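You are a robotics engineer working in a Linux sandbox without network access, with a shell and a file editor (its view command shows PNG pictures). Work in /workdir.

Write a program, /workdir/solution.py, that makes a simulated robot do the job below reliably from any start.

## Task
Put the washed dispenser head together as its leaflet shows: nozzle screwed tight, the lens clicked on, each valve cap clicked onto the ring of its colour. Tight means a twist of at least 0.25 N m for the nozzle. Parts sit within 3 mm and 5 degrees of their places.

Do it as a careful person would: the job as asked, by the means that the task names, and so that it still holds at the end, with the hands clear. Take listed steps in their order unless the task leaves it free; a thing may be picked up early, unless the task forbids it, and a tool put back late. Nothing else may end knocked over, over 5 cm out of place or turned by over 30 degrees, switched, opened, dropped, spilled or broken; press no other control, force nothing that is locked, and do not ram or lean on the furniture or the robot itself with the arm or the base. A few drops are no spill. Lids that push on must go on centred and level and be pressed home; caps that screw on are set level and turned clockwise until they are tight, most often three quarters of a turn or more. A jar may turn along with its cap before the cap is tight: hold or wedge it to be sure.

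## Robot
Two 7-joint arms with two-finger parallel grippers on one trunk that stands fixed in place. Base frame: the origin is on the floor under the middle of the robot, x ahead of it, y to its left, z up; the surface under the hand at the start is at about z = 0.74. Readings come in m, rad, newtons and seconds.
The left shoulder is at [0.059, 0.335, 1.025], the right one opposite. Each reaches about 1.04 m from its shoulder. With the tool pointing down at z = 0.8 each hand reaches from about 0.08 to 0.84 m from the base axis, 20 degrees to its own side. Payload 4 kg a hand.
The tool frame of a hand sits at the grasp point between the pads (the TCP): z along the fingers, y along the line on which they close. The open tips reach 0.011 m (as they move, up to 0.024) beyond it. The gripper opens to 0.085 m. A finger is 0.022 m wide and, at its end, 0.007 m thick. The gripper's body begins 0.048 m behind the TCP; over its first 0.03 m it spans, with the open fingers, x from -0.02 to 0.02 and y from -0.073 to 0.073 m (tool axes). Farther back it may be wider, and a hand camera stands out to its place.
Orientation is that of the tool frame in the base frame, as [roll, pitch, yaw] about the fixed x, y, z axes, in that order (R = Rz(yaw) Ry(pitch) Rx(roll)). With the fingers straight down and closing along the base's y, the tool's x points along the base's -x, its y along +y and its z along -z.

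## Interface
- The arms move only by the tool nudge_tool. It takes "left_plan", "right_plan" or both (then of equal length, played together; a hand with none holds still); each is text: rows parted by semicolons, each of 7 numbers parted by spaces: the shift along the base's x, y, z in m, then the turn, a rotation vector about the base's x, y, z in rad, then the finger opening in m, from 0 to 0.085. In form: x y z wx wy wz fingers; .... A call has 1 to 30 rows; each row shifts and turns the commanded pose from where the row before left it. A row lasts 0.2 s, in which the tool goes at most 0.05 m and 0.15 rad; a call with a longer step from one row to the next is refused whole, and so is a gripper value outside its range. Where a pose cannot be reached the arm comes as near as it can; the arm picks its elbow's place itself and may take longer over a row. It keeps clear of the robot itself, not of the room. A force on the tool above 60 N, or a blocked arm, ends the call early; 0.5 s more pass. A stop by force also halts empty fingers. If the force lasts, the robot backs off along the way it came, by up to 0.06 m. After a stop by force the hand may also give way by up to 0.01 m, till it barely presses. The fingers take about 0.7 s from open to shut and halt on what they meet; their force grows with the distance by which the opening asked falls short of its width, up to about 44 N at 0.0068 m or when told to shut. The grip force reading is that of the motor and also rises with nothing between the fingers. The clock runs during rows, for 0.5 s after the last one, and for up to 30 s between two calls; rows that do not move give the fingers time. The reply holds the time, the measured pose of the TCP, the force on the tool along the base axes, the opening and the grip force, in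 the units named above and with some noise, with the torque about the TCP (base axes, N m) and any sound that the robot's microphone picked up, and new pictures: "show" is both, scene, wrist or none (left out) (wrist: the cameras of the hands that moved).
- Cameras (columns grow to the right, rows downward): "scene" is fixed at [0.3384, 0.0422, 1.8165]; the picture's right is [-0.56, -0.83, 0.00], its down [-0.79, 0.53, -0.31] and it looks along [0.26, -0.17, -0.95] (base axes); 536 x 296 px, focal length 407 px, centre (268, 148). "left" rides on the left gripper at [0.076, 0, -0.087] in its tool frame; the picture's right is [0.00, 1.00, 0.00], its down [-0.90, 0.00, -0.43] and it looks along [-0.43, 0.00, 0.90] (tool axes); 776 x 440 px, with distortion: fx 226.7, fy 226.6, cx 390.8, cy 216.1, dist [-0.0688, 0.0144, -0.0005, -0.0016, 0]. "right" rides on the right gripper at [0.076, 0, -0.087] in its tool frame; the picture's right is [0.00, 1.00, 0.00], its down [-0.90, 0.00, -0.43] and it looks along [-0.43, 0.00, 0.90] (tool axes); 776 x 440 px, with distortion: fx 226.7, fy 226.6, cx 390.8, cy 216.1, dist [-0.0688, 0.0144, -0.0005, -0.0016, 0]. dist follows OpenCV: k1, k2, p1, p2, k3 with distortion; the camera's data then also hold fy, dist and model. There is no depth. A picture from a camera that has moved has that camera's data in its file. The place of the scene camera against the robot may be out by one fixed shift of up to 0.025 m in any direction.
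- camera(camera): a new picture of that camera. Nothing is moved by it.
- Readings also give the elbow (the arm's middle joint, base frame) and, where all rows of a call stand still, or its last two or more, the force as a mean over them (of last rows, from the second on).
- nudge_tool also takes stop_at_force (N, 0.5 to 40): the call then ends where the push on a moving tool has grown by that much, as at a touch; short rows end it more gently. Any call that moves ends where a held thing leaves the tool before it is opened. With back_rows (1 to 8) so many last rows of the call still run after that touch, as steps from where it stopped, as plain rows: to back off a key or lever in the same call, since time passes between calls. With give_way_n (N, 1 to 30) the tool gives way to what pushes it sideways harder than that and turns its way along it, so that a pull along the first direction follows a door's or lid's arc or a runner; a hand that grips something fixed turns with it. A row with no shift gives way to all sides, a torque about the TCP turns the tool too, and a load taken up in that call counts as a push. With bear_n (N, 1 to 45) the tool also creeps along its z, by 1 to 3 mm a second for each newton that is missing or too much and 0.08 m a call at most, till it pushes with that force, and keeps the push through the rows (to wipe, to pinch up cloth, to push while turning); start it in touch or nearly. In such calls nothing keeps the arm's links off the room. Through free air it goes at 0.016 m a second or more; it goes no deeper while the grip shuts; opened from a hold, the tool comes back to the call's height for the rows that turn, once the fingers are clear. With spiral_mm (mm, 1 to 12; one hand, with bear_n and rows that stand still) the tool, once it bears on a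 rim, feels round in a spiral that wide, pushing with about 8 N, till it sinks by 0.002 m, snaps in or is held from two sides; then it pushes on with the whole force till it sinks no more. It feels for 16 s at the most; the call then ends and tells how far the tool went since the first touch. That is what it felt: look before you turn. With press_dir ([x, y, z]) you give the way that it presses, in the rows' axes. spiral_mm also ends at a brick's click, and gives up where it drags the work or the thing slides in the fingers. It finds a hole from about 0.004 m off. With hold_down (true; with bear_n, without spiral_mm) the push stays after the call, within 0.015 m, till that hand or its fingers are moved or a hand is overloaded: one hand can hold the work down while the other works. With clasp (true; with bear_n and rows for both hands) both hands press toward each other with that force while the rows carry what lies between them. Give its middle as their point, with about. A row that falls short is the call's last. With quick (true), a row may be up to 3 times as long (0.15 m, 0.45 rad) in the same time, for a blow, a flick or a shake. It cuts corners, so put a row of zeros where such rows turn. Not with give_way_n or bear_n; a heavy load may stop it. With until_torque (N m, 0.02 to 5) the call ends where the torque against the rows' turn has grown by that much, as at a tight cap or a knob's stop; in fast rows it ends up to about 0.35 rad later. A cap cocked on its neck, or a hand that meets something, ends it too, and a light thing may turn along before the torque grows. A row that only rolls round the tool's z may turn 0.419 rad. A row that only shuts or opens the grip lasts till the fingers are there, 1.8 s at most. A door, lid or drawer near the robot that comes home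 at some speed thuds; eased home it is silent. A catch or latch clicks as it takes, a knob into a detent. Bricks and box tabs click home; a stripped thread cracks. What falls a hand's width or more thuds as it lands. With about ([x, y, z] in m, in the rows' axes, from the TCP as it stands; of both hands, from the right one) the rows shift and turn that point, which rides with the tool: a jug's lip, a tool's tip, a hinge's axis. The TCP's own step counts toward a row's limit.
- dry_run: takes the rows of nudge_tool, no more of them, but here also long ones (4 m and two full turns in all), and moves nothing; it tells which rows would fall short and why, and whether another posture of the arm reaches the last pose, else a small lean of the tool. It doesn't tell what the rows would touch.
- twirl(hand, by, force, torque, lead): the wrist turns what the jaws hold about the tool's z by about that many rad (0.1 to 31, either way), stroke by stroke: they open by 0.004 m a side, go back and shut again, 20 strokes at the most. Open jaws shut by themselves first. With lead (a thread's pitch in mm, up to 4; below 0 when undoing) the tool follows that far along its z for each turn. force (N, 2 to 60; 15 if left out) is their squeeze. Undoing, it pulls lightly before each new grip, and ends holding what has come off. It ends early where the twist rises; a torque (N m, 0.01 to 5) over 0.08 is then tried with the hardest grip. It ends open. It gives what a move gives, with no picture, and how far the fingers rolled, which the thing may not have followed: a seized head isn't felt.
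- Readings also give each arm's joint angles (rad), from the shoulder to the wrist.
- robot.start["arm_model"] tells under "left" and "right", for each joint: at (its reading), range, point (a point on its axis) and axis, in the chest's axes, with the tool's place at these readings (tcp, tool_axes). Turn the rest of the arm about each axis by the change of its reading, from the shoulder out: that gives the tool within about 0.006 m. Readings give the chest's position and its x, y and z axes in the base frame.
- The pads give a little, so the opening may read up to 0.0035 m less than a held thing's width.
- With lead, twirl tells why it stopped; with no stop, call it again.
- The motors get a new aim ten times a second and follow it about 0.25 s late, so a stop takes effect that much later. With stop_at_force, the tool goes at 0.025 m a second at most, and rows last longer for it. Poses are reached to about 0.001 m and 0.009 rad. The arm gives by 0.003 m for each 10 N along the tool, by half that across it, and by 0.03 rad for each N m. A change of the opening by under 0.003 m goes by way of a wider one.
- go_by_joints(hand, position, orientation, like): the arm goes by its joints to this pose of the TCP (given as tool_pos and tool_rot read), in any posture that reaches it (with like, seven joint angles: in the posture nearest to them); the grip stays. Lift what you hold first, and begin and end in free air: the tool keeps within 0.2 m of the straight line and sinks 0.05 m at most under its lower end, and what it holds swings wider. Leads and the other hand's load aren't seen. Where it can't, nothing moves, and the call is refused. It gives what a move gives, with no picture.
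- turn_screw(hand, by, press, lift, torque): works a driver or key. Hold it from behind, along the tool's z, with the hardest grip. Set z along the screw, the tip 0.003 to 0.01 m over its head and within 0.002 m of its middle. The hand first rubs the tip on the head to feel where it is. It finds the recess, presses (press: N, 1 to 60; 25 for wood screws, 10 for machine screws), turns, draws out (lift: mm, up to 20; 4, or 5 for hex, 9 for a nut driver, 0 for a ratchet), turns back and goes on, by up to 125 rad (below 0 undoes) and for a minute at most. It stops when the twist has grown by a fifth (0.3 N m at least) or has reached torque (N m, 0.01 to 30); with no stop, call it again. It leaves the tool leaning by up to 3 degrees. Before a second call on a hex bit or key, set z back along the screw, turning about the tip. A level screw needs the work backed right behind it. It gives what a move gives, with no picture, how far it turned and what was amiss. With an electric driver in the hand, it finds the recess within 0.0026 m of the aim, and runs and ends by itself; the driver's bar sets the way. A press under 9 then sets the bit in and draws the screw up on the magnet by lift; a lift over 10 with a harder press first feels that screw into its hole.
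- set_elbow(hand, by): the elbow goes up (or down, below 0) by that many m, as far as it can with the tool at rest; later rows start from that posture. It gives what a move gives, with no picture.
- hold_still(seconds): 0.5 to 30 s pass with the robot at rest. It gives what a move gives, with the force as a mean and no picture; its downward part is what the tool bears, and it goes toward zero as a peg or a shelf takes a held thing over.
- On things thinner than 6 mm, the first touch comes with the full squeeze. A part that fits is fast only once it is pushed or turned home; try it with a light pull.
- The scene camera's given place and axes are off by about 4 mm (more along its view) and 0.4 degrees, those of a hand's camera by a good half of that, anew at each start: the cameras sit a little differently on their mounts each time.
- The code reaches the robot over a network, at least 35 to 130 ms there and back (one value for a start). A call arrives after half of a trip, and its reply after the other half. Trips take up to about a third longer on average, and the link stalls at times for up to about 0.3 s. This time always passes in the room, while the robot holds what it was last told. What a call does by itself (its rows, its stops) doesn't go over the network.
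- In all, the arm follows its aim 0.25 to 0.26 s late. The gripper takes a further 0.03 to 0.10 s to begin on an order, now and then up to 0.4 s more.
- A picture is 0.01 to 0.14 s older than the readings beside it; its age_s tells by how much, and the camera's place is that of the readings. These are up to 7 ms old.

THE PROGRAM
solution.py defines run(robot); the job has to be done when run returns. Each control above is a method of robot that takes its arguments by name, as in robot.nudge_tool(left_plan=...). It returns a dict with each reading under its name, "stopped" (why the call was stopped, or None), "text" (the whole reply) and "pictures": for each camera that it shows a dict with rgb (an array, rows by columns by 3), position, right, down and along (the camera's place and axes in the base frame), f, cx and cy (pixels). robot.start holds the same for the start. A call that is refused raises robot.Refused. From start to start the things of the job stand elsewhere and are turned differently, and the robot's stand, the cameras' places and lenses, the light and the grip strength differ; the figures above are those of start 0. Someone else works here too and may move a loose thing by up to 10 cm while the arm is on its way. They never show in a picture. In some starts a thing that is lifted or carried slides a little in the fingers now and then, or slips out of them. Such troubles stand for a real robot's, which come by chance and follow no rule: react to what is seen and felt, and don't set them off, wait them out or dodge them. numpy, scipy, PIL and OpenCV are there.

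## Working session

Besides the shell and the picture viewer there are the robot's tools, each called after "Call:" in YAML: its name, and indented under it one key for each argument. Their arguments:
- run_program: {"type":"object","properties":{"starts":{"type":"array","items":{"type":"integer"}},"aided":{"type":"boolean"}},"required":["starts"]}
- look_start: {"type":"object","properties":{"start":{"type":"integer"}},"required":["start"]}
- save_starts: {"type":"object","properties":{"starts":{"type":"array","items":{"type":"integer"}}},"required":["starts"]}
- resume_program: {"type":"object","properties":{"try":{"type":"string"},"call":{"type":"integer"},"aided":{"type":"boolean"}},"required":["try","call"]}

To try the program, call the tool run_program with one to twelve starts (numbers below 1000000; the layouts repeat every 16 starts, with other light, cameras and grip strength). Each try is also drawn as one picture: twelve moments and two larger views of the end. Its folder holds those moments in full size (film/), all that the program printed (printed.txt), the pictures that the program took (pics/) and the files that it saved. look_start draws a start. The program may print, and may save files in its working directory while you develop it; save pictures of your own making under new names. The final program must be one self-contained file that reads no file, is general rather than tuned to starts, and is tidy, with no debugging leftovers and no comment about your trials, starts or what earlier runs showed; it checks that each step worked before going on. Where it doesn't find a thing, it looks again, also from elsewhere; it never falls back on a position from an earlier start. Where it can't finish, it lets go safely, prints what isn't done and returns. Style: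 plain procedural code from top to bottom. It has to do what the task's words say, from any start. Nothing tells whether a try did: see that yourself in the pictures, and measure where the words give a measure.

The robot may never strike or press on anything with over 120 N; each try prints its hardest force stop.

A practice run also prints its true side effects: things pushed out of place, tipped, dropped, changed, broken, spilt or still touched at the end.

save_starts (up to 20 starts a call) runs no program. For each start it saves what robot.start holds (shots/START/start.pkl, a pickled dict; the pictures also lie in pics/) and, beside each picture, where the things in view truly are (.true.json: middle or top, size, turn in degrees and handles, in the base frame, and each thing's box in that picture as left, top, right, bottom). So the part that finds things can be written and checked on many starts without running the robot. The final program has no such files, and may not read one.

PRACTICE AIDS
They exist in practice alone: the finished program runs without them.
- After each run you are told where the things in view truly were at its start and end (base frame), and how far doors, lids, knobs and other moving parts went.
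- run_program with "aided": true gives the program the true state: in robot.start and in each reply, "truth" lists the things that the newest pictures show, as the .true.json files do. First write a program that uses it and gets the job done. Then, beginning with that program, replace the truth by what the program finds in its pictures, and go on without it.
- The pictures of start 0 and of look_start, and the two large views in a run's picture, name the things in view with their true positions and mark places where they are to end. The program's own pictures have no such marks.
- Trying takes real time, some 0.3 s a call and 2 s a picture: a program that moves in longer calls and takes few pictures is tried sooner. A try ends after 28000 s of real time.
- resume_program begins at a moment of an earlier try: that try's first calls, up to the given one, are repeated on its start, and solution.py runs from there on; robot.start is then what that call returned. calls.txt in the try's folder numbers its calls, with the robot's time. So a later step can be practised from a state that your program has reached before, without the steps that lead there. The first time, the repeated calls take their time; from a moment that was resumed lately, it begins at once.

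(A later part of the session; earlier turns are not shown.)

Call:
run_program:
  starts: [19,29,37,43,52,55,56,58,59,51,61,54]
  aided: true

```text
start 19: the program ran to its end; ended at 1094 s after 438 calls; force stops 0; side effects: none; picture: runs/014_start19/film.png
truly, at the start (base frame, m): valve sleeve middle [0.464, 0.01, 0.76], turned 168.0 degrees; valve piston middle [0.523, 0.243, 0.764], turned 61.0 degrees; valve sleeve middle [0.776, 0.103, 0.76], turned 101.0 degrees; valve piston middle [0.618, 0.354, 0.764], turned -167.0 degrees; valve sleeve middle [0.762, 0.169, 0.76], turned 5.0 degrees; valve piston middle [0.782, -0.005, 0.764], turned -134.0 degrees; valve sleeve middle [0.584, -0.205, 0.76], turned 12.0 degrees; valve piston middle [0.77, -0.066, 0.764], turned 39.0 degrees; nozzle gasket middle [0.658, -0.255, 0.752], turned 77.0 degrees; diffuser middle [0.456, -0.057, 0.753], turned -178.0 degrees; yellow valve cap middle [0.493, -0.363, 0.756], turned -180.0 degrees; blue valve cap middle [0.477, -0.273, 0.756], turned -138.0 degrees; orange valve cap middle [0.662, -0.37, 0.756], turned -133.0 degrees; red valve cap middle [0.732, -0.343, 0.756], turned -41.0 degrees; nozzle middle [0.764, -0.213, 0.772], turned 69.0 degrees; pilot lens middle [0.542, -0.137, 0.751], turned 26.0 degrees
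truly, at the end (base frame, m): valve sleeve middle [0.464, 0.01, 0.76], turned 168.0 degrees; valve piston middle [0.523, 0.243, 0.764], turned 61.0 degrees; valve sleeve middle [0.776, 0.103, 0.76], turned 101.0 degrees; valve piston middle [0.618, 0.354, 0.764], turned -167.0 degrees; valve sleeve middle [0.762, 0.169, 0.76], turned 5.0 degrees; valve piston middle [0.782, -0.005, 0.764], turned -134.0 degrees; valve sleeve middle [0.584, -0.205, 0.76], turned 12.0 degrees; valve piston middle [0.77, -0.066, 0.764], turned 39.0 degrees; nozzle gasket middle [0.632, -0.02, 0.797], turned 75.0 degrees; diffuser middle [0.632, -0.02, 0.81], turned -177.0 degrees; yellow valve cap middle [0.493, -0.363, 0.756], turned -180.0 degrees; blue valve cap middle [0.477, -0.273, 0.756], turned -138.0 degrees; orange valve cap middle [0.662, -0.37, 0.756], turned -133.0 degrees; red valve cap middle [0.732, -0.343, 0.756], turned -41.0 degrees; nozzle middle [0.764, -0.213, 0.772], turned 69.0 degrees; pilot lens middle [0.542, -0.137, 0.751], turned 26.0 degrees
diffuser: it is not in its seat
diffuser: the fingers met something on the way down
diffuser: it is not where it was seen
diffuser: the fingers met something on the way down
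diffuser: it is not where it was seen
diffuser: neither hand can take it
diffuser: it is not where it was seen
diffuser: none is in sight
diffuser: it is not where it was seen
diffuser: the fingers met something on the way down
diffuser: none is in sight
diffuser: none is in sight
diffuser: none is in sight
diffuser: none is in sight
diffuser: neither hand can take it
Not done: diffuser (boss), nozzle (boss), sleeve (orange), sleeve (red), sleeve (yellow), sleeve (blue), piston (orange), piston (red), piston (yellow), piston (blue), cap (orange), cap (red), cap (yellow), cap (blue), lens (post)

start 29: the program ran to its end; ended at 976 s after 521 calls; force stops 0; side effects: none; picture: runs/014_start29/film.png
truly, at the start (base frame, m): valve sleeve middle [0.5, 0.046, 0.76], turned 44.0 degrees; valve piston middle [0.597, 0.132, 0.764], turned -179.0 degrees; valve sleeve middle [0.547, 0.208, 0.76], turned -27.0 degrees; valve piston middle [0.505, 0.367, 0.764], turned 105.0 degrees; valve sleeve middle [0.581, -0.151, 0.76], turned -86.0 degrees; valve piston middle [0.763, 0.135, 0.764], turned -119.0 degrees; valve sleeve middle [0.785, 0.178, 0.76], turned -162.0 degrees; valve piston middle [0.793, 0.018, 0.764], turned -170.0 degrees; nozzle gasket middle [0.567, -0.257, 0.752], turned 94.0 degrees; diffuser middle [0.457, -0.027, 0.753], turned 23.0 degrees; yellow valve cap middle [0.37, -0.27, 0.756], turned 54.0 degrees; blue valve cap middle [0.649, -0.292, 0.756], turned -140.0 degrees; orange valve cap middle [0.421, -0.135, 0.756], turned 131.0 degrees; red valve cap middle [0.479, -0.219, 0.756], turned 91.0 degrees; nozzle middle [0.763, -0.241, 0.772], turned -154.0 degrees; pilot lens middle [0.627, -0.342, 0.751], turned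 -37.0 degrees
truly, at the end (base frame, m): valve sleeve middle [0.594, -0.058, 0.789], turned -34.0 degrees; valve piston middle [0.671, -0.058, 0.797], turned -119.0 degrees; valve sleeve middle [0.594, 0.018, 0.789], turned -27.0 degrees; valve piston middle [0.595, -0.058, 0.797], turned 108.0 degrees; valve sleeve middle [0.67, -0.058, 0.789], turned -92.0 degrees; valve piston middle [0.594, 0.018, 0.797], turned -127.0 degrees; valve sleeve middle [0.67, 0.018, 0.789], turned 140.0 degrees; valve piston middle [0.67, 0.018, 0.797], turned 134.0 degrees; diffuser middle [0.633, -0.02, 0.81], turned 24.0 degrees; yellow valve cap middle [0.594, 0.018, 0.811], turned 55.0 degrees; blue valve cap middle [0.67, 0.018, 0.811], turned 141.0 degrees; orange valve cap middle [0.67, -0.058, 0.811], turned 131.0 degrees; red valve cap middle [0.594, -0.058, 0.811], turned 1.0 degrees; nozzle middle [0.632, -0.02, 0.832], turned -159.0 degrees; yellow syrup line middle [0.603, 0.566, 0.744]; carrier sled middle [0.602, -0.64, 0.761], turned -90.0 degrees
The dispenser head is together.

start 37: the program ran to its end; ended at 1033 s after 541 calls; force stops 0; side effects: none; picture: runs/014_start37/film.png
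truly, at the start (base frame, m): valve sleeve middle [0.678, 0.339, 0.76], turned -63.0 degrees; valve piston middle [0.421, 0.438, 0.764], turned 47.0 degrees; valve sleeve middle [0.569, 0.307, 0.76], turned -137.0 degrees; valve piston middle [0.672, 0.285, 0.764], turned 165.0 degrees; valve sleeve middle [0.749, 0.461, 0.76], turned 169.0 degrees; valve piston middle [0.523, 0.46, 0.764], turned 98.0 degrees; valve sleeve middle [0.643, 0.557, 0.76], turned -85.0 degrees; valve piston middle [0.452, 0.114, 0.764], turned -1.0 degrees; nozzle gasket middle [0.481, -0.08, 0.752], turned 120.0 degrees; diffuser middle [0.704, 0.046, 0.753], turned -15.0 degrees; yellow valve cap middle [0.644, -0.031, 0.756], turned -173.0 degrees; blue valve cap middle [0.423, -0.171, 0.756], turned 60.0 degrees; orange valve cap middle [0.569, -0.222, 0.756], turned -81.0 degrees; red valve cap middle [0.677, -0.088, 0.756], turned -113.0 degrees; nozzle middle [0.675, -0.163, 0.772], turned -100.0 degrees; pilot lens middle [0.713, -0.012, 0.751], turned 138.0 degrees
truly, at the end (base frame, m): valve piston middle [0.62, 0.168, 0.797], turned -109.0 degrees; valve sleeve middle [0.621, 0.168, 0.789], turned 173.0 degrees; diffuser middle [0.582, 0.13, 0.81], turned -7.0 degrees; yellow valve cap middle [0.544, 0.168, 0.811], turned -174.0 degrees; blue valve cap middle [0.62, 0.168, 0.811], turned 60.0 degrees; orange valve cap middle [0.62, 0.092, 0.811], turned -81.0 degrees; red valve cap middle [0.544, 0.092, 0.811], turned -107.0 degrees; nozzle middle [0.582, 0.13, 0.832], turned -94.0 degrees; pilot lens middle [0.521, 0.13, 0.806], turned 137.0 degrees; carrier sled middle [0.552, -0.49, 0.761], turned -90.0 degrees; yellow syrup line middle [0.553, 0.716, 0.744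]; piston rack middle [0.627, 0.395, 0.752], turned -90.0 degrees
cap: it is not where it was seen
The dispenser head is together.

start 43: the program ran to its end; ended at 1019 s after 558 calls; force stops 0; side effects: none; picture: runs/014_start43/film.png
truly, at the start (base frame, m): valve sleeve middle [0.694, 0.389, 0.76], turned 53.0 degrees; valve piston middle [0.433, 0.136, 0.764], turned -151.0 degrees; valve sleeve middle [0.342, 0.26, 0.76], turned 129.0 degrees; valve piston middle [0.607, 0.213, 0.764], turned 170.0 degrees; valve sleeve middle [0.624, 0.449, 0.76], turned -136.0 degrees; valve piston middle [0.522, 0.223, 0.764], turned 22.0 degrees; valve sleeve middle [0.721, 0.278, 0.76], turned 16.0 degrees; valve piston middle [0.549, 0.31, 0.747], turned 76.0 degrees; nozzle gasket middle [0.589, -0.158, 0.752], turned 116.0 degrees; diffuser middle [0.67, -0.084, 0.753], turned 85.0 degrees; yellow valve cap middle [0.555, -0.077, 0.756], turned -124.0 degrees; blue valve cap middle [0.431, 0.075, 0.756], turned 164.0 degrees; orange valve cap middle [0.658, -0.218, 0.756], turned -10.0 degrees; red valve cap middle [0.695, -0.026, 0.756], turned -18.0 degrees; nozzle middle [0.483, -0.157, 0.772], turned -44.0 degrees; pilot lens middle [0.692, -0.288, 0.751], turned 26.0 degrees
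truly, at the end (base frame, m): valve sleeve middle [0.62, 0.118, 0.789], turned -139.0 degrees; valve piston middle [0.62, 0.118, 0.797], turned 18.0 degrees; diffuser middle [0.583, 0.08, 0.81], turned 88.0 degrees; yellow valve cap middle [0.544, 0.118, 0.811], turned -126.0 degrees; blue valve cap middle [0.62, 0.118, 0.811], turned 164.0 degrees; orange valve cap middle [0.62, 0.042, 0.811], turned -10.0 degrees; red valve cap middle [0.544, 0.042, 0.811], turned -18.0 degrees; nozzle middle [0.582, 0.08, 0.832], turned -54.0 degrees; pilot lens middle [0.521, 0.08, 0.806], turned 36.0 degrees; carrier sled middle [0.552, -0.54, 0.761], turned -90.0 degrees; piston rack middle [0.521, 0.371, 0.752], turned -107.0 degrees; yellow syrup line middle [0.553, 0.666, 0.744]; yellow connector middle [0.658, 0.624, 0.748], turned 90.0 degrees
The dispenser head is together.

start 52: the program ran to its end; ended at 964 s after 540 calls; force stops 0; side effects: none; picture: runs/014_start52/film.png
truly, at the start (base frame, m): valve sleeve middle [0.38, 0.152, 0.76], turned 39.0 degrees; valve piston middle [0.502, 0.208, 0.764], turned 168.0 degrees; valve sleeve middle [0.645, 0.152, 0.76], turned 135.0 degrees; valve piston middle [0.41, 0.085, 0.764], turned 102.0 degrees; valve sleeve middle [0.499, 0.302, 0.76], turned -34.0 degrees; valve piston middle [0.424, 0.451, 0.764], turned -61.0 degrees; valve sleeve middle [0.46, 0.258, 0.76], turned -52.0 degrees; valve piston middle [0.417, 0.041, 0.764], turned -141.0 degrees; nozzle gasket middle [0.715, -0.092, 0.752], turned 109.0 degrees; diffuser middle [0.347, -0.07, 0.753], turned 26.0 degrees; yellow valve cap middle [0.402, -0.265, 0.756], turned 144.0 degrees; blue valve cap middle [0.484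, -0.185, 0.756], turned 42.0 degrees; orange valve cap middle [0.595, -0.29, 0.756], turned -30.0 degrees; red valve cap middle [0.526, -0.414, 0.756], turned -116.0 degrees; nozzle middle [0.741, 0.076, 0.772], turned 48.0 degrees; pilot lens middle [0.461, -0.352, 0.751], turned -129.0 degrees
truly, at the end (base frame, m): valve sleeve middle [0.62, 0.068, 0.789], turned -34.0 degrees; valve piston middle [0.62, 0.068, 0.797], turned -77.0 degrees; diffuser middle [0.582, 0.031, 0.81], turned 25.0 degrees; yellow valve cap middle [0.544, 0.068, 0.811], turned 145.0 degrees; blue valve cap middle [0.62, 0.068, 0.811], turned 42.0 degrees; orange valve cap middle [0.62, -0.008, 0.811], turned -29.0 degrees; red valve cap middle [0.544, -0.008, 0.811], turned 164.0 degrees; nozzle middle [0.582, 0.03, 0.832], turned 36.0 degrees; carrier sled middle [0.552, -0.59, 0.761], turned -90.0 degrees; yellow syrup line middle [0.553, 0.616, 0.744]; yellow connector middle [0.658, 0.574, 0.748], turned 90.0 degrees
nozzle: it has slid in the fingers
The dispenser head is together.

start 55: the program ran to its end; ended at 998 s after 531 calls; force stops 0; side effects: none; picture: runs/014_start55/film.png
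truly, at the start (base frame, m): valve sleeve middle [0.424, 0.065, 0.76], turned 158.0 degrees; valve piston middle [0.54, 0.335, 0.764], turned 26.0 degrees; valve sleeve middle [0.69, 0.051, 0.76], turned 158.0 degrees; valve piston middle [0.448, 0.248, 0.764], turned -178.0 degrees; valve sleeve middle [0.546, 0.136, 0.76], turned -89.0 degrees; valve piston middle [0.716, 0.265, 0.764], turned -161.0 degrees; valve sleeve middle [0.559, 0.082, 0.76], turned -114.0 degrees; valve piston middle [0.545, -0.225, 0.764], turned 49.0 degrees; nozzle gasket middle [0.661, -0.283, 0.752], turned 104.0 degrees; diffuser middle [0.416, -0.291, 0.753], turned 105.0 degrees; yellow valve cap middle [0.839, -0.354, 0.756], turned -60.0 degrees; blue valve cap middle [0.579, -0.288, 0.756], turned -145.0 degrees; orange valve cap middle [0.648, -0.35, 0.756], turned -38.0 degrees; red valve cap middle [0.706, -0.42, 0.756], turned 13.0 degrees; nozzle middle [0.684, -0.202, 0.772], turned -67.0 degrees; pilot lens middle [0.348, -0.227, 0.751], turned -81.0 degrees
truly, at the end (base frame, m): nozzle gasket middle [0.582, -0.07, 0.797], turned 102.0 degrees; yellow valve cap middle [0.544, -0.032, 0.811], turned -89.0 degrees; blue valve cap middle [0.62, -0.032, 0.811], turned -146.0 degrees; orange valve cap middle [0.62, -0.108, 0.811], turned -37.0 degrees; red valve cap middle [0.544, -0.108, 0.811], turned -56.0 degrees; nozzle middle [0.582, -0.07, 0.832], turned -78.0 degrees; pilot lens middle [0.521, -0.07, 0.806], turned -81.0 degrees; yellow syrup line middle [0.553, 0.516, 0.744]; carrier sled middle [0.552, -0.69, 0.761], turned -90.0 degrees; yellow connector middle [0.658, 0.558, 0.748], turned 90.0 degrees; yellow connector middle [0.658, 0.474, 0.748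], turned 90.0 degrees
cap: the hand could not reach its aim
cap: the hand could not reach its aim
The dispenser head is together.

start 56: the program ran to its end; ended at 996 s after 556 calls; force stops 0; side effects: none; picture: runs/014_start56/film.png
truly, at the start (base frame, m): valve sleeve middle [0.55, 0.387, 0.76], turned 112.0 degrees; valve piston middle [0.726, 0.125, 0.764], turned 102.0 degrees; valve sleeve middle [0.515, 0.165, 0.76], turned -78.0 degrees; valve piston middle [0.547, 0.256, 0.764], turned -69.0 degrees; valve sleeve middle [0.501, 0.397, 0.76], turned 67.0 degrees; valve piston middle [0.51, 0.316, 0.764], turned -88.0 degrees; valve sleeve middle [0.442, 0.15, 0.76], turned 165.0 degrees; valve piston middle [0.744, -0.035, 0.764], turned -36.0 degrees; nozzle gasket middle [0.558, -0.185, 0.752], turned 84.0 degrees; diffuser middle [0.735, -0.183, 0.753], turned 103.0 degrees; yellow valve cap middle [0.538, -0.311, 0.756], turned 147.0 degrees; blue valve cap middle [0.658, -0.166, 0.756], turned -87.0 degrees; orange valve cap middle [0.677, -0.341, 0.756], turned -143.0 degrees; red valve cap middle [0.431, 0.001, 0.756], turned 131.0 degrees; nozzle middle [0.431, -0.071, 0.772], turned 145.0 degrees; pilot lens middle [0.358, -0.135, 0.751], turned -122.0 degrees
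truly, at the end (base frame, m): valve sleeve middle [0.543, 0.069, 0.789], turned 116.0 degrees; valve piston middle [0.543, 0.069, 0.797], turned 152.0 degrees; valve sleeve middle [0.543, -0.008, 0.789], turned -161.0 degrees; valve piston middle [0.62, -0.008, 0.797], turned 5.0 degrees; valve sleeve middle [0.62, 0.069, 0.789], turned 68.0 degrees; valve piston middle [0.543, -0.008, 0.797], turned -97.0 degrees; valve sleeve middle [0.62, -0.008, 0.789], turned 176.0 degrees; valve piston middle [0.621, 0.069, 0.797], turned -137.0 degrees; diffuser middle [0.582, 0.03, 0.81], turned 106.0 degrees; yellow valve cap middle [0.544, 0.068, 0.811], turned 147.0 degrees; blue valve cap middle [0.62, 0.068, 0.811], turned -167.0 degrees; orange valve cap middle [0.62, -0.008, 0.811], turned -143.0 degrees; red valve cap middle [0.544, -0.008, 0.811], turned 40.0 degrees; nozzle middle [0.582, 0.03, 0.832], turned 137.0 degrees; pilot lens middle [0.521, 0.03, 0.806], turned -123.0 degrees; carrier sled middle [0.552, -0.59, 0.761], turned -90.0 degrees
diffuser: it is not where it was seen
nozzle: it has slid in the fingers
The dispenser head is together.

start 58: the program ran to its end; ended at 944 s after 521 calls; force stops 0; side effects: none; picture: runs/014_start58/film.png
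truly, at the start (base frame, m): valve sleeve middle [0.531, 0.252, 0.76], turned -81.0 degrees; valve piston middle [0.657, 0.131, 0.764], turned -68.0 degrees; valve sleeve middle [0.408, 0.008, 0.76], turned -169.0 degrees; valve piston middle [0.613, 0.278, 0.764], turned 91.0 degrees; valve sleeve middle [0.741, 0.245, 0.76], turned -13.0 degrees; valve piston middle [0.694, -0.108, 0.764], turned -13.0 degrees; valve sleeve middle [0.811, 0.192, 0.76], turned -142.0 degrees; valve piston middle [0.476, 0.153, 0.764], turned -3.0 degrees; nozzle gasket middle [0.643, -0.179, 0.752], turned 53.0 degrees; diffuser middle [0.593, -0.368, 0.753], turned -124.0 degrees; yellow valve cap middle [0.548, -0.287, 0.756], turned -88.0 degrees; blue valve cap middle [0.495, -0.175, 0.756], turned 164.0 degrees; orange valve cap middle [0.68, -0.254, 0.756], turned -56.0 degrees; red valve cap middle [0.541, -0.122, 0.756], turned -145.0 degrees; nozzle middle [0.679, -0.321, 0.772], turned 76.0 degrees; pilot lens middle [0.748, -0.179, 0.751], turned 54.0 degrees
truly, at the end (base frame, m): valve piston middle [0.671, 0.068, 0.797], turned -22.0 degrees; valve sleeve middle [0.67, 0.068, 0.789], turned 140.0 degrees; diffuser middle [0.632, 0.03, 0.81], turned -117.0 degrees; yellow valve cap middle [0.594, 0.068, 0.811], turned -88.0 degrees; blue valve cap middle [0.67, 0.068, 0.811], turned 165.0 degrees; orange valve cap middle [0.67, -0.008, 0.811], turned -57.0 degrees; red valve cap middle [0.594, -0.008, 0.811], turned 135.0 degrees; nozzle middle [0.632, 0.03, 0.832], turned 68.0 degrees; pilot lens middle [0.571, 0.03, 0.806], turned 53.0 degrees; carrier sled middle [0.602, -0.59, 0.761], turned -90.0 degrees; yellow syrup line middle [0.603, 0.616, 0.744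]
The dispenser head is together.

start 59: the program ran to its end; ended at 1104 s after 606 calls; force stops 0; side effects: none; picture: runs/014_start59/film.png
truly, at the start (base frame, m): valve sleeve middle [0.694, 0.389, 0.76], turned 53.0 degrees; valve piston middle [0.433, 0.136, 0.764], turned -151.0 degrees; valve sleeve middle [0.342, 0.26, 0.76], turned 129.0 degrees; valve piston middle [0.607, 0.213, 0.764], turned 170.0 degrees; valve sleeve middle [0.623, 0.449, 0.76], turned -136.0 degrees; valve piston middle [0.522, 0.223, 0.764], turned 22.0 degrees; valve sleeve middle [0.721, 0.278, 0.76], turned 16.0 degrees; valve piston middle [0.549, 0.31, 0.747], turned 76.0 degrees; nozzle gasket middle [0.589, -0.158, 0.752], turned 116.0 degrees; diffuser middle [0.67, -0.083, 0.753], turned 85.0 degrees; yellow valve cap middle [0.555, -0.077, 0.756], turned -124.0 degrees; blue valve cap middle [0.431, 0.075, 0.756], turned 164.0 degrees; orange valve cap middle [0.658, -0.217, 0.756], turned -10.0 degrees; red valve cap middle [0.695, -0.026, 0.756], turned -17.0 degrees; nozzle middle [0.483, -0.157, 0.772], turned -44.0 degrees; pilot lens middle [0.692, -0.288, 0.751], turned 26.0 degrees
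truly, at the end (base frame, m): valve sleeve middle [0.62, 0.118, 0.789], turned -145.0 degrees; valve piston middle [0.621, 0.118, 0.797], turned 17.0 degrees; diffuser middle [0.582, 0.081, 0.81], turned 85.0 degrees; yellow valve cap middle [0.544, 0.118, 0.811], turned -124.0 degrees; blue valve cap middle [0.62, 0.118, 0.811], turned 165.0 degrees; orange valve cap middle [0.62, 0.042, 0.811], turned -3.0 degrees; red valve cap middle [0.544, 0.042, 0.811], turned -22.0 degrees; nozzle middle [0.582, 0.08, 0.832], turned -55.0 degrees; pilot lens middle [0.521, 0.08, 0.806], turned 36.0 degrees; carrier sled middle [0.552, -0.54, 0.761], turned -90.0 degrees; piston rack middle [0.52, 0.372, 0.752], turned -107.0 degrees; yellow syrup line middle [0.553, 0.666, 0.744]; yellow connector middle [0.658, 0.624, 0.748], turned 90.0 degrees
nozzle: it is not where it was seen
nozzle: it is not where it was seen
piston: it has slid in the fingers
The dispenser head is together.

start 51: the program ran to its end; ended at 1278 s after 695 calls; force stops 0; side effects: none; picture: runs/014_start51/film.png
truly, at the start (base frame, m): valve sleeve middle [0.464, 0.01, 0.76], turned 168.0 degrees; valve piston middle [0.523, 0.243, 0.764], turned 61.0 degrees; valve sleeve middle [0.776, 0.103, 0.76], turned 101.0 degrees; valve piston middle [0.618, 0.354, 0.764], turned -167.0 degrees; valve sleeve middle [0.762, 0.169, 0.76], turned 5.0 degrees; valve piston middle [0.782, -0.005, 0.764], turned -134.0 degrees; valve sleeve middle [0.584, -0.205, 0.76], turned 12.0 degrees; valve piston middle [0.77, -0.066, 0.764], turned 39.0 degrees; nozzle gasket middle [0.658, -0.255, 0.752], turned 77.0 degrees; diffuser middle [0.456, -0.057, 0.753], turned -178.0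 degrees; yellow valve cap middle [0.493, -0.363, 0.756], turned -180.0 degrees; blue valve cap middle [0.477, -0.273, 0.756], turned -138.0 degrees; orange valve cap middle [0.662, -0.37, 0.756], turned -133.0 degrees; red valve cap middle [0.732, -0.343, 0.756], turned -41.0 degrees; nozzle middle [0.764, -0.213, 0.772], turned 69.0 degrees; pilot lens middle [0.542, -0.137, 0.751], turned 26.0 degrees
truly, at the end (base frame, m): valve sleeve middle [0.594, -0.058, 0.789], turned 95.0 degrees; valve piston middle [0.671, -0.058, 0.797], turned 126.0 degrees; valve sleeve middle [0.67, 0.018, 0.789], turned 32.0 degrees; valve piston middle [0.594, 0.018, 0.797], turned -106.0 degrees; valve sleeve middle [0.594, 0.019, 0.789], turned -1.0 degrees; valve piston middle [0.594, -0.058, 0.797], turned -144.0 degrees; valve sleeve middle [0.671, -0.058, 0.789], turned 12.0 degrees; valve piston middle [0.67, 0.018, 0.797], turned -81.0 degrees; diffuser middle [0.632, -0.019, 0.81], turned -178.0 degrees; yellow valve cap middle [0.594, 0.018, 0.811], turned 180.0 degrees; blue valve cap middle [0.67, 0.018, 0.811], turned 142.0 degrees; orange valve cap middle [0.67, -0.058, 0.811], turned -130.0 degrees; red valve cap middle [0.594, -0.058, 0.811], turned -91.0 degrees; nozzle middle [0.632, -0.02, 0.832], turned 59.0 degrees; yellow syrup line middle [0.603, 0.566, 0.744]; carrier sled middle [0.602, -0.64, 0.761], turned -90.0 degrees
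piston: stopped in row 12 (left hand): the held thing left the tool
piston: stopped in row 7 (right hand): the held thing left the tool
piston: it has slid in the fingers
piston: none is in sight
piston: stopped in row 9 (right hand): the held thing left the tool
cap: the hand could not reach its aim
cap: the hand could not reach its aim
The dispenser head is together.

start 61: the program ran to its end; ended at 986 s after 539 calls; force stops 0; side effects: none; picture: runs/014_start61/film.png
truly, at the start (base frame, m): valve sleeve middle [0.5, 0.046, 0.76], turned 44.0 degrees; valve piston middle [0.597, 0.132, 0.764], turned -179.0 degrees; valve sleeve middle [0.547, 0.208, 0.76], turned -27.0 degrees; valve piston middle [0.505, 0.367, 0.764], turned 105.0 degrees; valve sleeve middle [0.581, -0.151, 0.76], turned -86.0 degrees; valve piston middle [0.763, 0.136, 0.764], turned -119.0 degrees; valve sleeve middle [0.785, 0.178, 0.76], turned -162.0 degrees; valve piston middle [0.793, 0.018, 0.764], turned -170.0 degrees; nozzle gasket middle [0.567, -0.257, 0.752], turned 94.0 degrees; diffuser middle [0.457, -0.027, 0.753], turned 23.0 degrees; yellow valve cap middle [0.37, -0.27, 0.756], turned 54.0 degrees; blue valve cap middle [0.65, -0.291, 0.756], turned -140.0 degrees; orange valve cap middle [0.421, -0.135, 0.756], turned 131.0 degrees; red valve cap middle [0.479, -0.219, 0.756], turned 91.0 degrees; nozzle middle [0.764, -0.241, 0.772], turned -154.0 degrees; pilot lens middle [0.627, -0.341, 0.751], turned -37.0 degrees
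truly, at the end (base frame, m): valve sleeve middle [0.594, -0.058, 0.789], turned -29.0 degrees; valve piston middle [0.67, -0.058, 0.797], turned -119.0 degrees; valve sleeve middle [0.593, 0.018, 0.789], turned -28.0 degrees; valve piston middle [0.594, -0.057, 0.797], turned 107.0 degrees; valve sleeve middle [0.67, -0.057, 0.789], turned -90.0 degrees; valve piston middle [0.593, 0.018, 0.797], turned -127.0 degrees; valve sleeve middle [0.67, 0.019, 0.789], turned 152.0 degrees; valve piston middle [0.67, 0.018, 0.797], turned 138.0 degrees; nozzle gasket middle [0.632, -0.019, 0.797], turned 91.0 degrees; diffuser middle [0.632, -0.02, 0.81], turned 20.0 degrees; yellow valve cap middle [0.594, 0.018, 0.811], turned 54.0 degrees; blue valve cap middle [0.67, 0.018, 0.811], turned 141.0 degrees; orange valve cap middle [0.67, -0.058, 0.811], turned 130.0 degrees; red valve cap middle [0.594, -0.058, 0.811], turned 1.0 degrees; nozzle middle [0.632, -0.02, 0.832], turned -160.0 degrees; yellow syrup line middle [0.603, 0.566, 0.744]
nozzle: it is not where it was seen
The dispenser head is together.

start 54: the program ran to its end; ended at 970 s after 521 calls; force stops 0; side effects: none; picture: runs/014_start54/film.png
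truly, at the start (base frame, m): valve sleeve middle [0.541, 0.274, 0.76], turned -171.0 degrees; valve piston middle [0.483, 0.431, 0.764], turned -2.0 degrees; valve sleeve middle [0.377, 0.156, 0.76], turned 101.0 degrees; valve piston middle [0.704, 0.257, 0.764], turned 101.0 degrees; valve sleeve middle [0.524, 0.47, 0.76], turned -83.0 degrees; valve piston middle [0.794, 0.377, 0.764], turned -156.0 degrees; valve sleeve middle [0.501, 0.283, 0.76], turned 112.0 degrees; valve piston middle [0.675, -0.03, 0.764], turned 58.0 degrees; nozzle gasket middle [0.528, -0.087, 0.752], turned 120.0 degrees; diffuser middle [0.523, -0.219, 0.753], turned 168.0 degrees; yellow valve cap middle [0.69, -0.162, 0.756], turned -9.0 degrees; blue valve cap middle [0.685, -0.094, 0.756], turned -19.0 degrees; orange valve cap middle [0.421, -0.077, 0.756], turned 7.0 degrees; red valve cap middle [0.451, -0.257, 0.756], turned 104.0 degrees; nozzle middle [0.399, 0.033, 0.772], turned -58.0 degrees; pilot lens middle [0.682, -0.286, 0.751], turned -55.0 degrees
truly, at the end (base frame, m): valve sleeve middle [0.62, 0.168, 0.789], turned -89.0 degrees; valve piston middle [0.621, 0.168, 0.797], turned -102.0 degrees; diffuser middle [0.582, 0.13, 0.81], turned 172.0 degrees; yellow valve cap middle [0.544, 0.168, 0.811], turned -9.0 degrees; blue valve cap middle [0.62, 0.168, 0.811], turned -110.0 degrees; orange valve cap middle [0.62, 0.092, 0.811], turned 7.0 degrees; red valve cap middle [0.544, 0.092, 0.811], turned 103.0 degrees; nozzle middle [0.582, 0.13, 0.832], turned -63.0 degrees; carrier sled middle [0.552, -0.49, 0.761], turned -90.0 degrees; yellow syrup line middle [0.553, 0.716, 0.744]; piston rack middle [0.627, 0.395, 0.752], turned -90.0 degrees
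The dispenser head is together.
```

```bash
sort -k2 -n /tmp/mem.log | tail -2; cd /workdir/runs/014_start19; awk '$1>170 && $1<300' log.txt | grep -v "show': 'wrist'" | sed -n '/plan .* diffuser/,$p' | head -50 | cut -c1-260
```

```text
 202.4 ## plan right 0.40 diffuser/(455.9 -57.6 754 t0 d0 s0.69 T5.9) [ 0.46 -0.06  0.77 -0.52  0.  ] [ 0.63 -0.02  0.83 -0.52  0.  ] True
 202.4   c89 nudge r 7  [524.8 -97.2 925.4] [-0.4  0.  -1.1] 42.3 [-0.   0.8 -0.9  1.4  0.6  1.3  1.7] 
 207.3 ## seen diffuser/(456.1 -57.2 754 t0 d0 s0.80 T5.9)
 207.3 ## dry every row is in reach
 207.3 ## plan right 0.40 diffuser/(456.0 -57.2 754 t0 d0 s0.80 T5.9) [ 0.46 -0.06  0.77 -0.52  0.  ] [ 0.63 -0.02  0.83 -0.52  0.  ] True
 207.3   c92 nudge r 3  [454.2 -57.3 914.9] [-0.1 -0.7  0.5] 39.8 [ 0.1  0.7 -0.9  1.6  0.6  1.2  1.5] 
 209.3   c93 nudge r 2  [455.4 -56.9 855.6] [-0.3  0.4  0.9] 39.8 [ 0.1  0.8 -0.9  1.6  0.7  1.   1.4] 
 211.2 ## seen diffuser/(456.0 -57.4 754 t0 d0 s0.70 T5.9)
 211.2   c95 nudge r 1  [456.2 -57.3 855.7] [0.4 0.  0. ] 39.8 [ 0.1  0.8 -0.9  1.6  0.7  1.   1.4] 
 212.1   c96 nudge r 3 {'stop_at_force': 5.0} [455.7 -55.6 772.1] [-0.1  0.8 -0.2] 39.8 [ 0.1  0.9 -0.8  1.7  0.8  0.9  1.3] 
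 217.0 ## seen diffuser/(455.5 -57.3 754 t0 d0 s0.43 T5.9)
 217.0   c98 nudge r 1  [456.  -57.  771.4] [-0.6 -0.1  0.2] 39.8 [ 0.1  0.9 -0.8  1.7  0.8  0.9  1.3] 
 218.0   c99 nudge r 1  [456.  -56.9 771.5] [-0.6  0.5  0.9] 28.9 [ 0.1  0.9 -0.8  1.7  0.8  0.9  1.3] 
 219.1 ## held [ 0.01  0.   17.72] [-0. -0. -1.] 28.90
 219.1   c100 nudge r 2 {'stop_at_force': 12.0} [456.9 -59.1 778.9] [ 0.7  0.4 -0.4] 28.9 [ 0.1  0.9 -0.8  1.7  0.8  0.9  1.3] 
 220.2   c101 nudge r 9  [631.3 -19.8 925.3] [ 0.  -0.5 -0.7] 28.9 [ 0.3  1.  -0.8  0.7  0.7  1.5  1.8] 
 223.5 ## slid? 0.56 0.57 -0.00 [ 0.34 -0.01 -0.49]
 223.5   c103 nudge r 2 {'stop_at_force': 4.0} [632.1 -19.6 860.1] [ 0.2 -0.3 -0.6] 28.9 [ 0.2  1.1 -0.8  0.9  0.7  1.4  1.8] 
 227.0   c104 nudge r 1  [632.1 -18.5 860.5] [-0.2  0.6 -0.6] 28.9 [ 0.2  1.1 -0.8  0.9  0.7  1.4  1.8] 
 227.8   c105 nudge r 1 {'stop_at_force': 5.0} [632.6 -18.7 857.7] [-0.2 -0.1 -0.3] 28.9 [ 0.2  1.1 -0.8  0.9  0.7  1.4  1.8] 
 228.9   c106 nudge r 1 {'stop_at_force': 5.0} [631.3 -19.2 854.1] [ 0.   1.  -0.3] 28.9 [ 0.2  1.1 -0.8  0.9  0.7  1.4  1.8] 
 229.7   c107 nudge r 1 {'stop_at_force': 5.0} [630.1 -20.7 850.8] [-0.6  0.4  0.4] 28.9 [ 0.2  1.1 -0.8  0.9  0.7  1.4  1.8] 
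 230.6   c108 nudge r 1 {'stop_at_force': 5.0} [631.3 -19.2 847.8] [ 0.7 -0.4  0.7] 28.9 [ 0.2  1.1 -0.8  0.9  0.7  1.4  1.8] 
 231.4   c109 nudge r 1 {'stop_at_force': 5.0} [631.2 -20.1 844.5] [ 0.5 -0.5 -1.6] 28.9 [ 0.2  1.1 -0.8  0.9  0.7  1.4  1.8] 
 232.3 ## centred [-0.58 -0.28 16.  ]
 232.3   c110 nudge r 5 {'stop_at_force': 3.0} [632.4 -19.8 838.4] [-0.1 -0.7 -0.8] 28.9 [ 0.2  1.1 -0.8  0.9  0.7  1.3  1.8] stopped in row 5 (right hand): TOUCH
 234.0   c111 nudge r 2 {'stop_at_force': 6.0} [632.2 -19.9 833.6] [ 0.4 -0.9 -0.1] 28.9 [ 0.2  1.1 -0.8  0.9  0.7  1.3  1.8] 
 235.1 ## down 6.00 [ 0.42 -0.08  5.1 ] -1.05 [ 0.4 -0.9 -0.1]
 235.1   c112 nudge r 1  [632.2 -19.8 833.9] [-0.4 -0.3  0.4] 40.3 [ 0.2  1.1 -0.8  0.9  0.7  1.3  1.8] 
 236.1   c113 nudge r 1  [632.6 -21.  864.7] [-0.1  0.2 -0.4] 40.3 [ 0.2  1.1 -0.8  0.9  0.7  1.4  1.8] 
 237.2   c114 nudge r 1  [631.9 -19.8 867.9] [-0.2  0.  -0.4] 40.3 [ 0.2  1.1 -0.8  0.8  0.7  1.4  1.8] 
 238.1   c115 nudge r 1  [632.  -19.9 867.9] [-0.1 -0.5 -0.9] 0.0 [ 0.2  1.1 -0.8  0.8  0.7  1.4  1.8] 
 239.3   c116 nudge r 7 {'stop_at_force': 3.0} [632.8 -19.3 847.9] [-0.6  0.1  3. ] 0.0 [ 0.2  1.1 -0.8  0.9  0.7  1.4  1.8] 
 241.7 ## felt diffuser 3.00 None False
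 241.7 !! diffuser: it is not in its seat
 241.7   c117 nudge r 7  [585.5 -11.7 929.4] [ 0.6 -0.1  0.6] 85.2 [ 0.2  1.  -1.   1.   0.8  1.5  2.3] 
 244.6   c119 nudge r 11  [646.6  -6.3 929.1] [-0.3  0.5  0.6] 85.2 [ 0.3  1.1 -0.7  0.6  0.6  1.6  1.3] 
 248.4   c121 nudge r 9  [ 687.9 -109.2  929.5] [0.4 0.5 0.6] 85.2 [ 0.1  1.1 -0.9  0.6  0.7  1.6  2.4] 
 251.8   c123 nudge r 12  [692.  -93.2 930.4] [0.2 0.  0.9] 85.2 [ 0.2  1.1 -0.7  0.5  0.6  1.6  1.2] 
 255.9 ## found ['sleeve/(774.8 103.5 760 t0 d0 s0.58 T4.7)', 'lens/(542.6 -136.8 752 t0 d0 s0.73 T4.2)', 'piston/(769.6 -65.0 764 t0 d0 s0.44 T3.4)', 'piston/(694.8 62.3 748 t85 d-3 s0.29 T1.4)', 'cap/ora(677.9 -61.4 756 t0 d0 s0.23 T1.3)']
 255.9 ## plan left 82.40 diffuser/(670.7 154.8 754 t0 d0 s0.24 T1.4) [0.67 0.15 0.77 1.05 0.  ] [ 0.63 -0.02  0.83  1.05  0.  ] True
 255.9   c125 nudge r 7  [ 447.4  -90.  1000.9] [0.1 0.  0.7] 85.2 [ 0.   0.5 -0.9  1.5  0.4  1.3  0.8] 
 264.6   c126 go_by r 1  [ 319.9 -519.6 1020.2] [ 0.1  0.1 -0.6] 85.2 [-1.3  0.1 -0.8  1.9  0.1  1.2  2.1] 
 269.1   c127 nudge l 14  [710.  219.9 879.3] [-0.3 -0.2  0.4] 0.0 [-0.1  1.1 -0.8  0.8  0.7  1.4  1.6] 
 274.2 ## seen diffuser/(671.8 154.8 754 t0 d0 s0.25 T1.4)
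 274.2 ## dry every row is in reach
 274.2 ## plan left 80.90 diffuser/(671.7 155.0 754 t0 d0 s0.25 T1.4) [0.67 0.15 0.77 1.05 0.  ] [ 0.63 -0.02  0.83  1.05  0.  ] True
 274.2   c130 nudge l 3  [668.4 155.  916.4] [-0.3 -0.4  0.3] 39.8 [ 0.   1.  -0.8  0.9  0.6  1.5  1.5] 
 276.2   c131 nudge l 2  [672.8 154.4 855.1] [-0.6 -0.4 -0.5] 39.8 [-0.   1.1 -0.8  0.9  0.7  1.3  1.5] 
 278.1 ## seen diffuser/(671.0 155.5 754 t0 d0 s0.29 T1.4)sort: cannot read: /tmp/mem.log: No such file or directory
```

```bash
cd /workdir/runs/; for r in 55 51; do n=$(grep -n "could not reach" 014_start$r/log.txt | head -1 | cut -d: -f1); sed -n "$((n-6)),$((n+12))p" 014_start$r/log.txt | cut -c1-360; echo; done
```

```text
 797.7   c403 nudge r 3 {'give_way_n': 2} [ 619.8 -106.9  826.9] [-0.7 -0.3  0.1] 27.8 [ 0.   1.  -0.8  1.2  0.7  1.2  1.6] 
 798.9 ## spiral [0.14 0.51 1.1 ]
 798.9   c404 nudge r 9 {'stop_at_force': 20.0} [ 620.1 -107.5  820.8] [-6.7 -4.1 15.3] 27.8 [ 0.   1.  -0.8  1.2  0.7  1.2  1.6] heard: snap
 801.3 ## pressed -5.05 True
 801.3   c405 nudge r 1  [ 620.  -107.5  820.8] [ 0.7 -0.5  0. ] 37.7 [ 0.   1.  -0.8  1.2  0.7  1.2  1.6] 
 802.8   c406 nudge r 2  [ 618.4 -105.9  861.1] [-0.1  0.5 -1.1] 37.7 [ 0.1  1.  -0.8  1.1  0.7  1.3  1.7] 
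 803.8 !! cap: the hand could not reach its aim
 803.8   c407 nudge r 1  [ 620.1 -106.1  870.7] [-0.8 -0.3 -0.6] 37.7 [ 0.1  1.  -0.8  1.1  0.7  1.3  1.7] 
 804.6   c408 nudge r 1  [ 620.  -108.1  870.3] [-0.2  0.7 -0.4] 37.7 [ 0.   1.  -0.8  1.1  0.7  1.3  1.7] 
 805.4   c409 nudge r 1  [ 620.1 -108.2  870.4] [0.1 0.3 0.2] 0.1 [ 0.   1.  -0.8  1.1  0.7  1.3  1.7] 
 806.6   c410 nudge r 7 {'stop_at_force': 3.0} [ 620.3 -108.5  851. ] [-0.6 -0.1  0.2] 0.1 [ 0.   1.  -0.8  1.1  0.7  1.2  1.7] stopped in row 6 (right hand): TOUCH
 808.8 ## felt cap 3.00 0.17 True
 808.8 ## plan right 1.90 cap/red(705.8 -419.9 756 t0 d0 s0.72 T6.2) [ 0.71 -0.42  0.77 -0.87  0.  ] [ 0.54 -0.11  0.83 -2.27  0.  ] True
 808.8   c411 nudge r 16  [ 742.8 -486.5  872.8] [ 0.3 -0.1  0.1] 0.1 [-0.3  1.2 -0.7  0.4  0.6  1.6  2.2] 
 813.2   c412 nudge r 1 {'show': 'wrist'} [ 742.8 -486.5  873.4] [ 0.  -1.1  0.4] 0.1 [-0.3  1.2 -0.7  0.4  0.6  1.6  2.2] 
 814.0 ## seen cap/red(705.6 -419.9 756 t0 d0 s0.81 T6.2)
 814.0 ## dry every row is in reach
 814.0 ## plan right 1.80 cap/red(705.5 -420.1 756 t0 d0 s0.82 T6.2) [ 0.71 -0.42  0.77 -1.05  0.  ] [ 0.54 -0.11  0.83 -2.27  0.  ] True
 814.0   c414 nudge r 3  [ 704.6 -420.7  877. ] [-0.3  0.4  0.3] 37.8 [-0.4  1.1 -0.7  0.8  0.6  1.4  2. ] 

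1095.1   c572 nudge r 9 {'stop_at_force': 3.0} [671.2 -58.5 828.1] [-0.7  0.1  0. ] 27.6 [ 0.2  1.2 -0.8  0.8  0.7  1.4  1.6] 
1097.5 ## down 3.00 [0.47 0.11 1.4 ] 1.38 [-0.7  0.1  0. ]
1097.5   c573 nudge r 9 {'stop_at_force': 20.0} [671.  -58.8 825.5] [-7.2 -2.4 18.2] 27.6 [ 0.2  1.2 -0.7  0.8  0.7  1.4  1.6] heard: snap
1099.9 ## pressed -1.22 True
1099.9   c574 nudge r 1  [670.9 -58.9 825.4] [ 0.4 -0.4  0.2] 38.0 [ 0.2  1.2 -0.7  0.8  0.7  1.4  1.6] 
1101.3   c575 nudge r 2  [672.1 -58.2 856.6] [ 0.1 -0.1 -0.5] 38.0 [ 0.2  1.1 -0.8  0.7  0.7  1.4  1.6] 
1102.2 !! cap: the hand could not reach its aim
1102.2   c576 nudge r 1  [672.6 -59.1 871.1] [-0.1  0.  -0.2] 38.0 [ 0.2  1.1 -0.8  0.7  0.7  1.5  1.6] 
1103.0   c577 nudge r 1  [669.4 -58.4 871.3] [-0.1 -0.1 -0.3] 38.0 [ 0.2  1.1 -0.8  0.7  0.7  1.5  1.6] 
1103.7   c578 nudge r 1  [669.4 -58.4 871.4] [-0.1  0.5 -0.6] 0.0 [ 0.2  1.1 -0.8  0.7  0.7  1.5  1.6] 
1104.9   c579 nudge r 7 {'stop_at_force': 3.0} [669.2 -57.8 851. ] [-0.2 -0.3  1. ] 0.0 [ 0.2  1.1 -0.7  0.8  0.7  1.4  1.6] stopped in row 6 (right hand): TOUCH
1107.1 ## felt cap 3.00 -0.08 True
1107.1 ## plan right 1.80 cap/red(732.1 -343.1 756 t0 d0 s0.71 T6.3) [ 0.73 -0.34  0.77 -0.87  0.  ] [ 0.59 -0.06  0.83 -2.27  0.  ] True
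1107.1   c580 nudge r 13  [ 746.1 -418.3  876.6] [ 0.4  0.1 -0.7] 0.0 [-0.3  1.2 -0.6  0.5  0.6  1.5  1.7] 
1111.7   c581 nudge r 1 {'show': 'wrist'} [ 746.  -418.2  876.6] [ 0.6 -0.1  0.5] 0.0 [-0.3  1.2 -0.6  0.5  0.6  1.5  1.7] 
1112.4 ## seen cap/red(731.6 -343.1 756 t0 d0 s0.78 T6.3)
1112.4 ## dry every row is in reach
1112.4 ## plan right 1.80 cap/red(731.6 -343.1 756 t0 d0 s0.78 T6.3) [ 0.73 -0.34  0.77 -1.4   0.  ] [ 0.59 -0.06  0.83 -2.27  0.  ] True
1112.4   c583 nudge r 3  [ 732.8 -343.2  876.3] [-0.3 -1.3 -0.3] 37.8 [-0.2  1.1 -0.7  0.7  0.6  1.5  1.5] 
```

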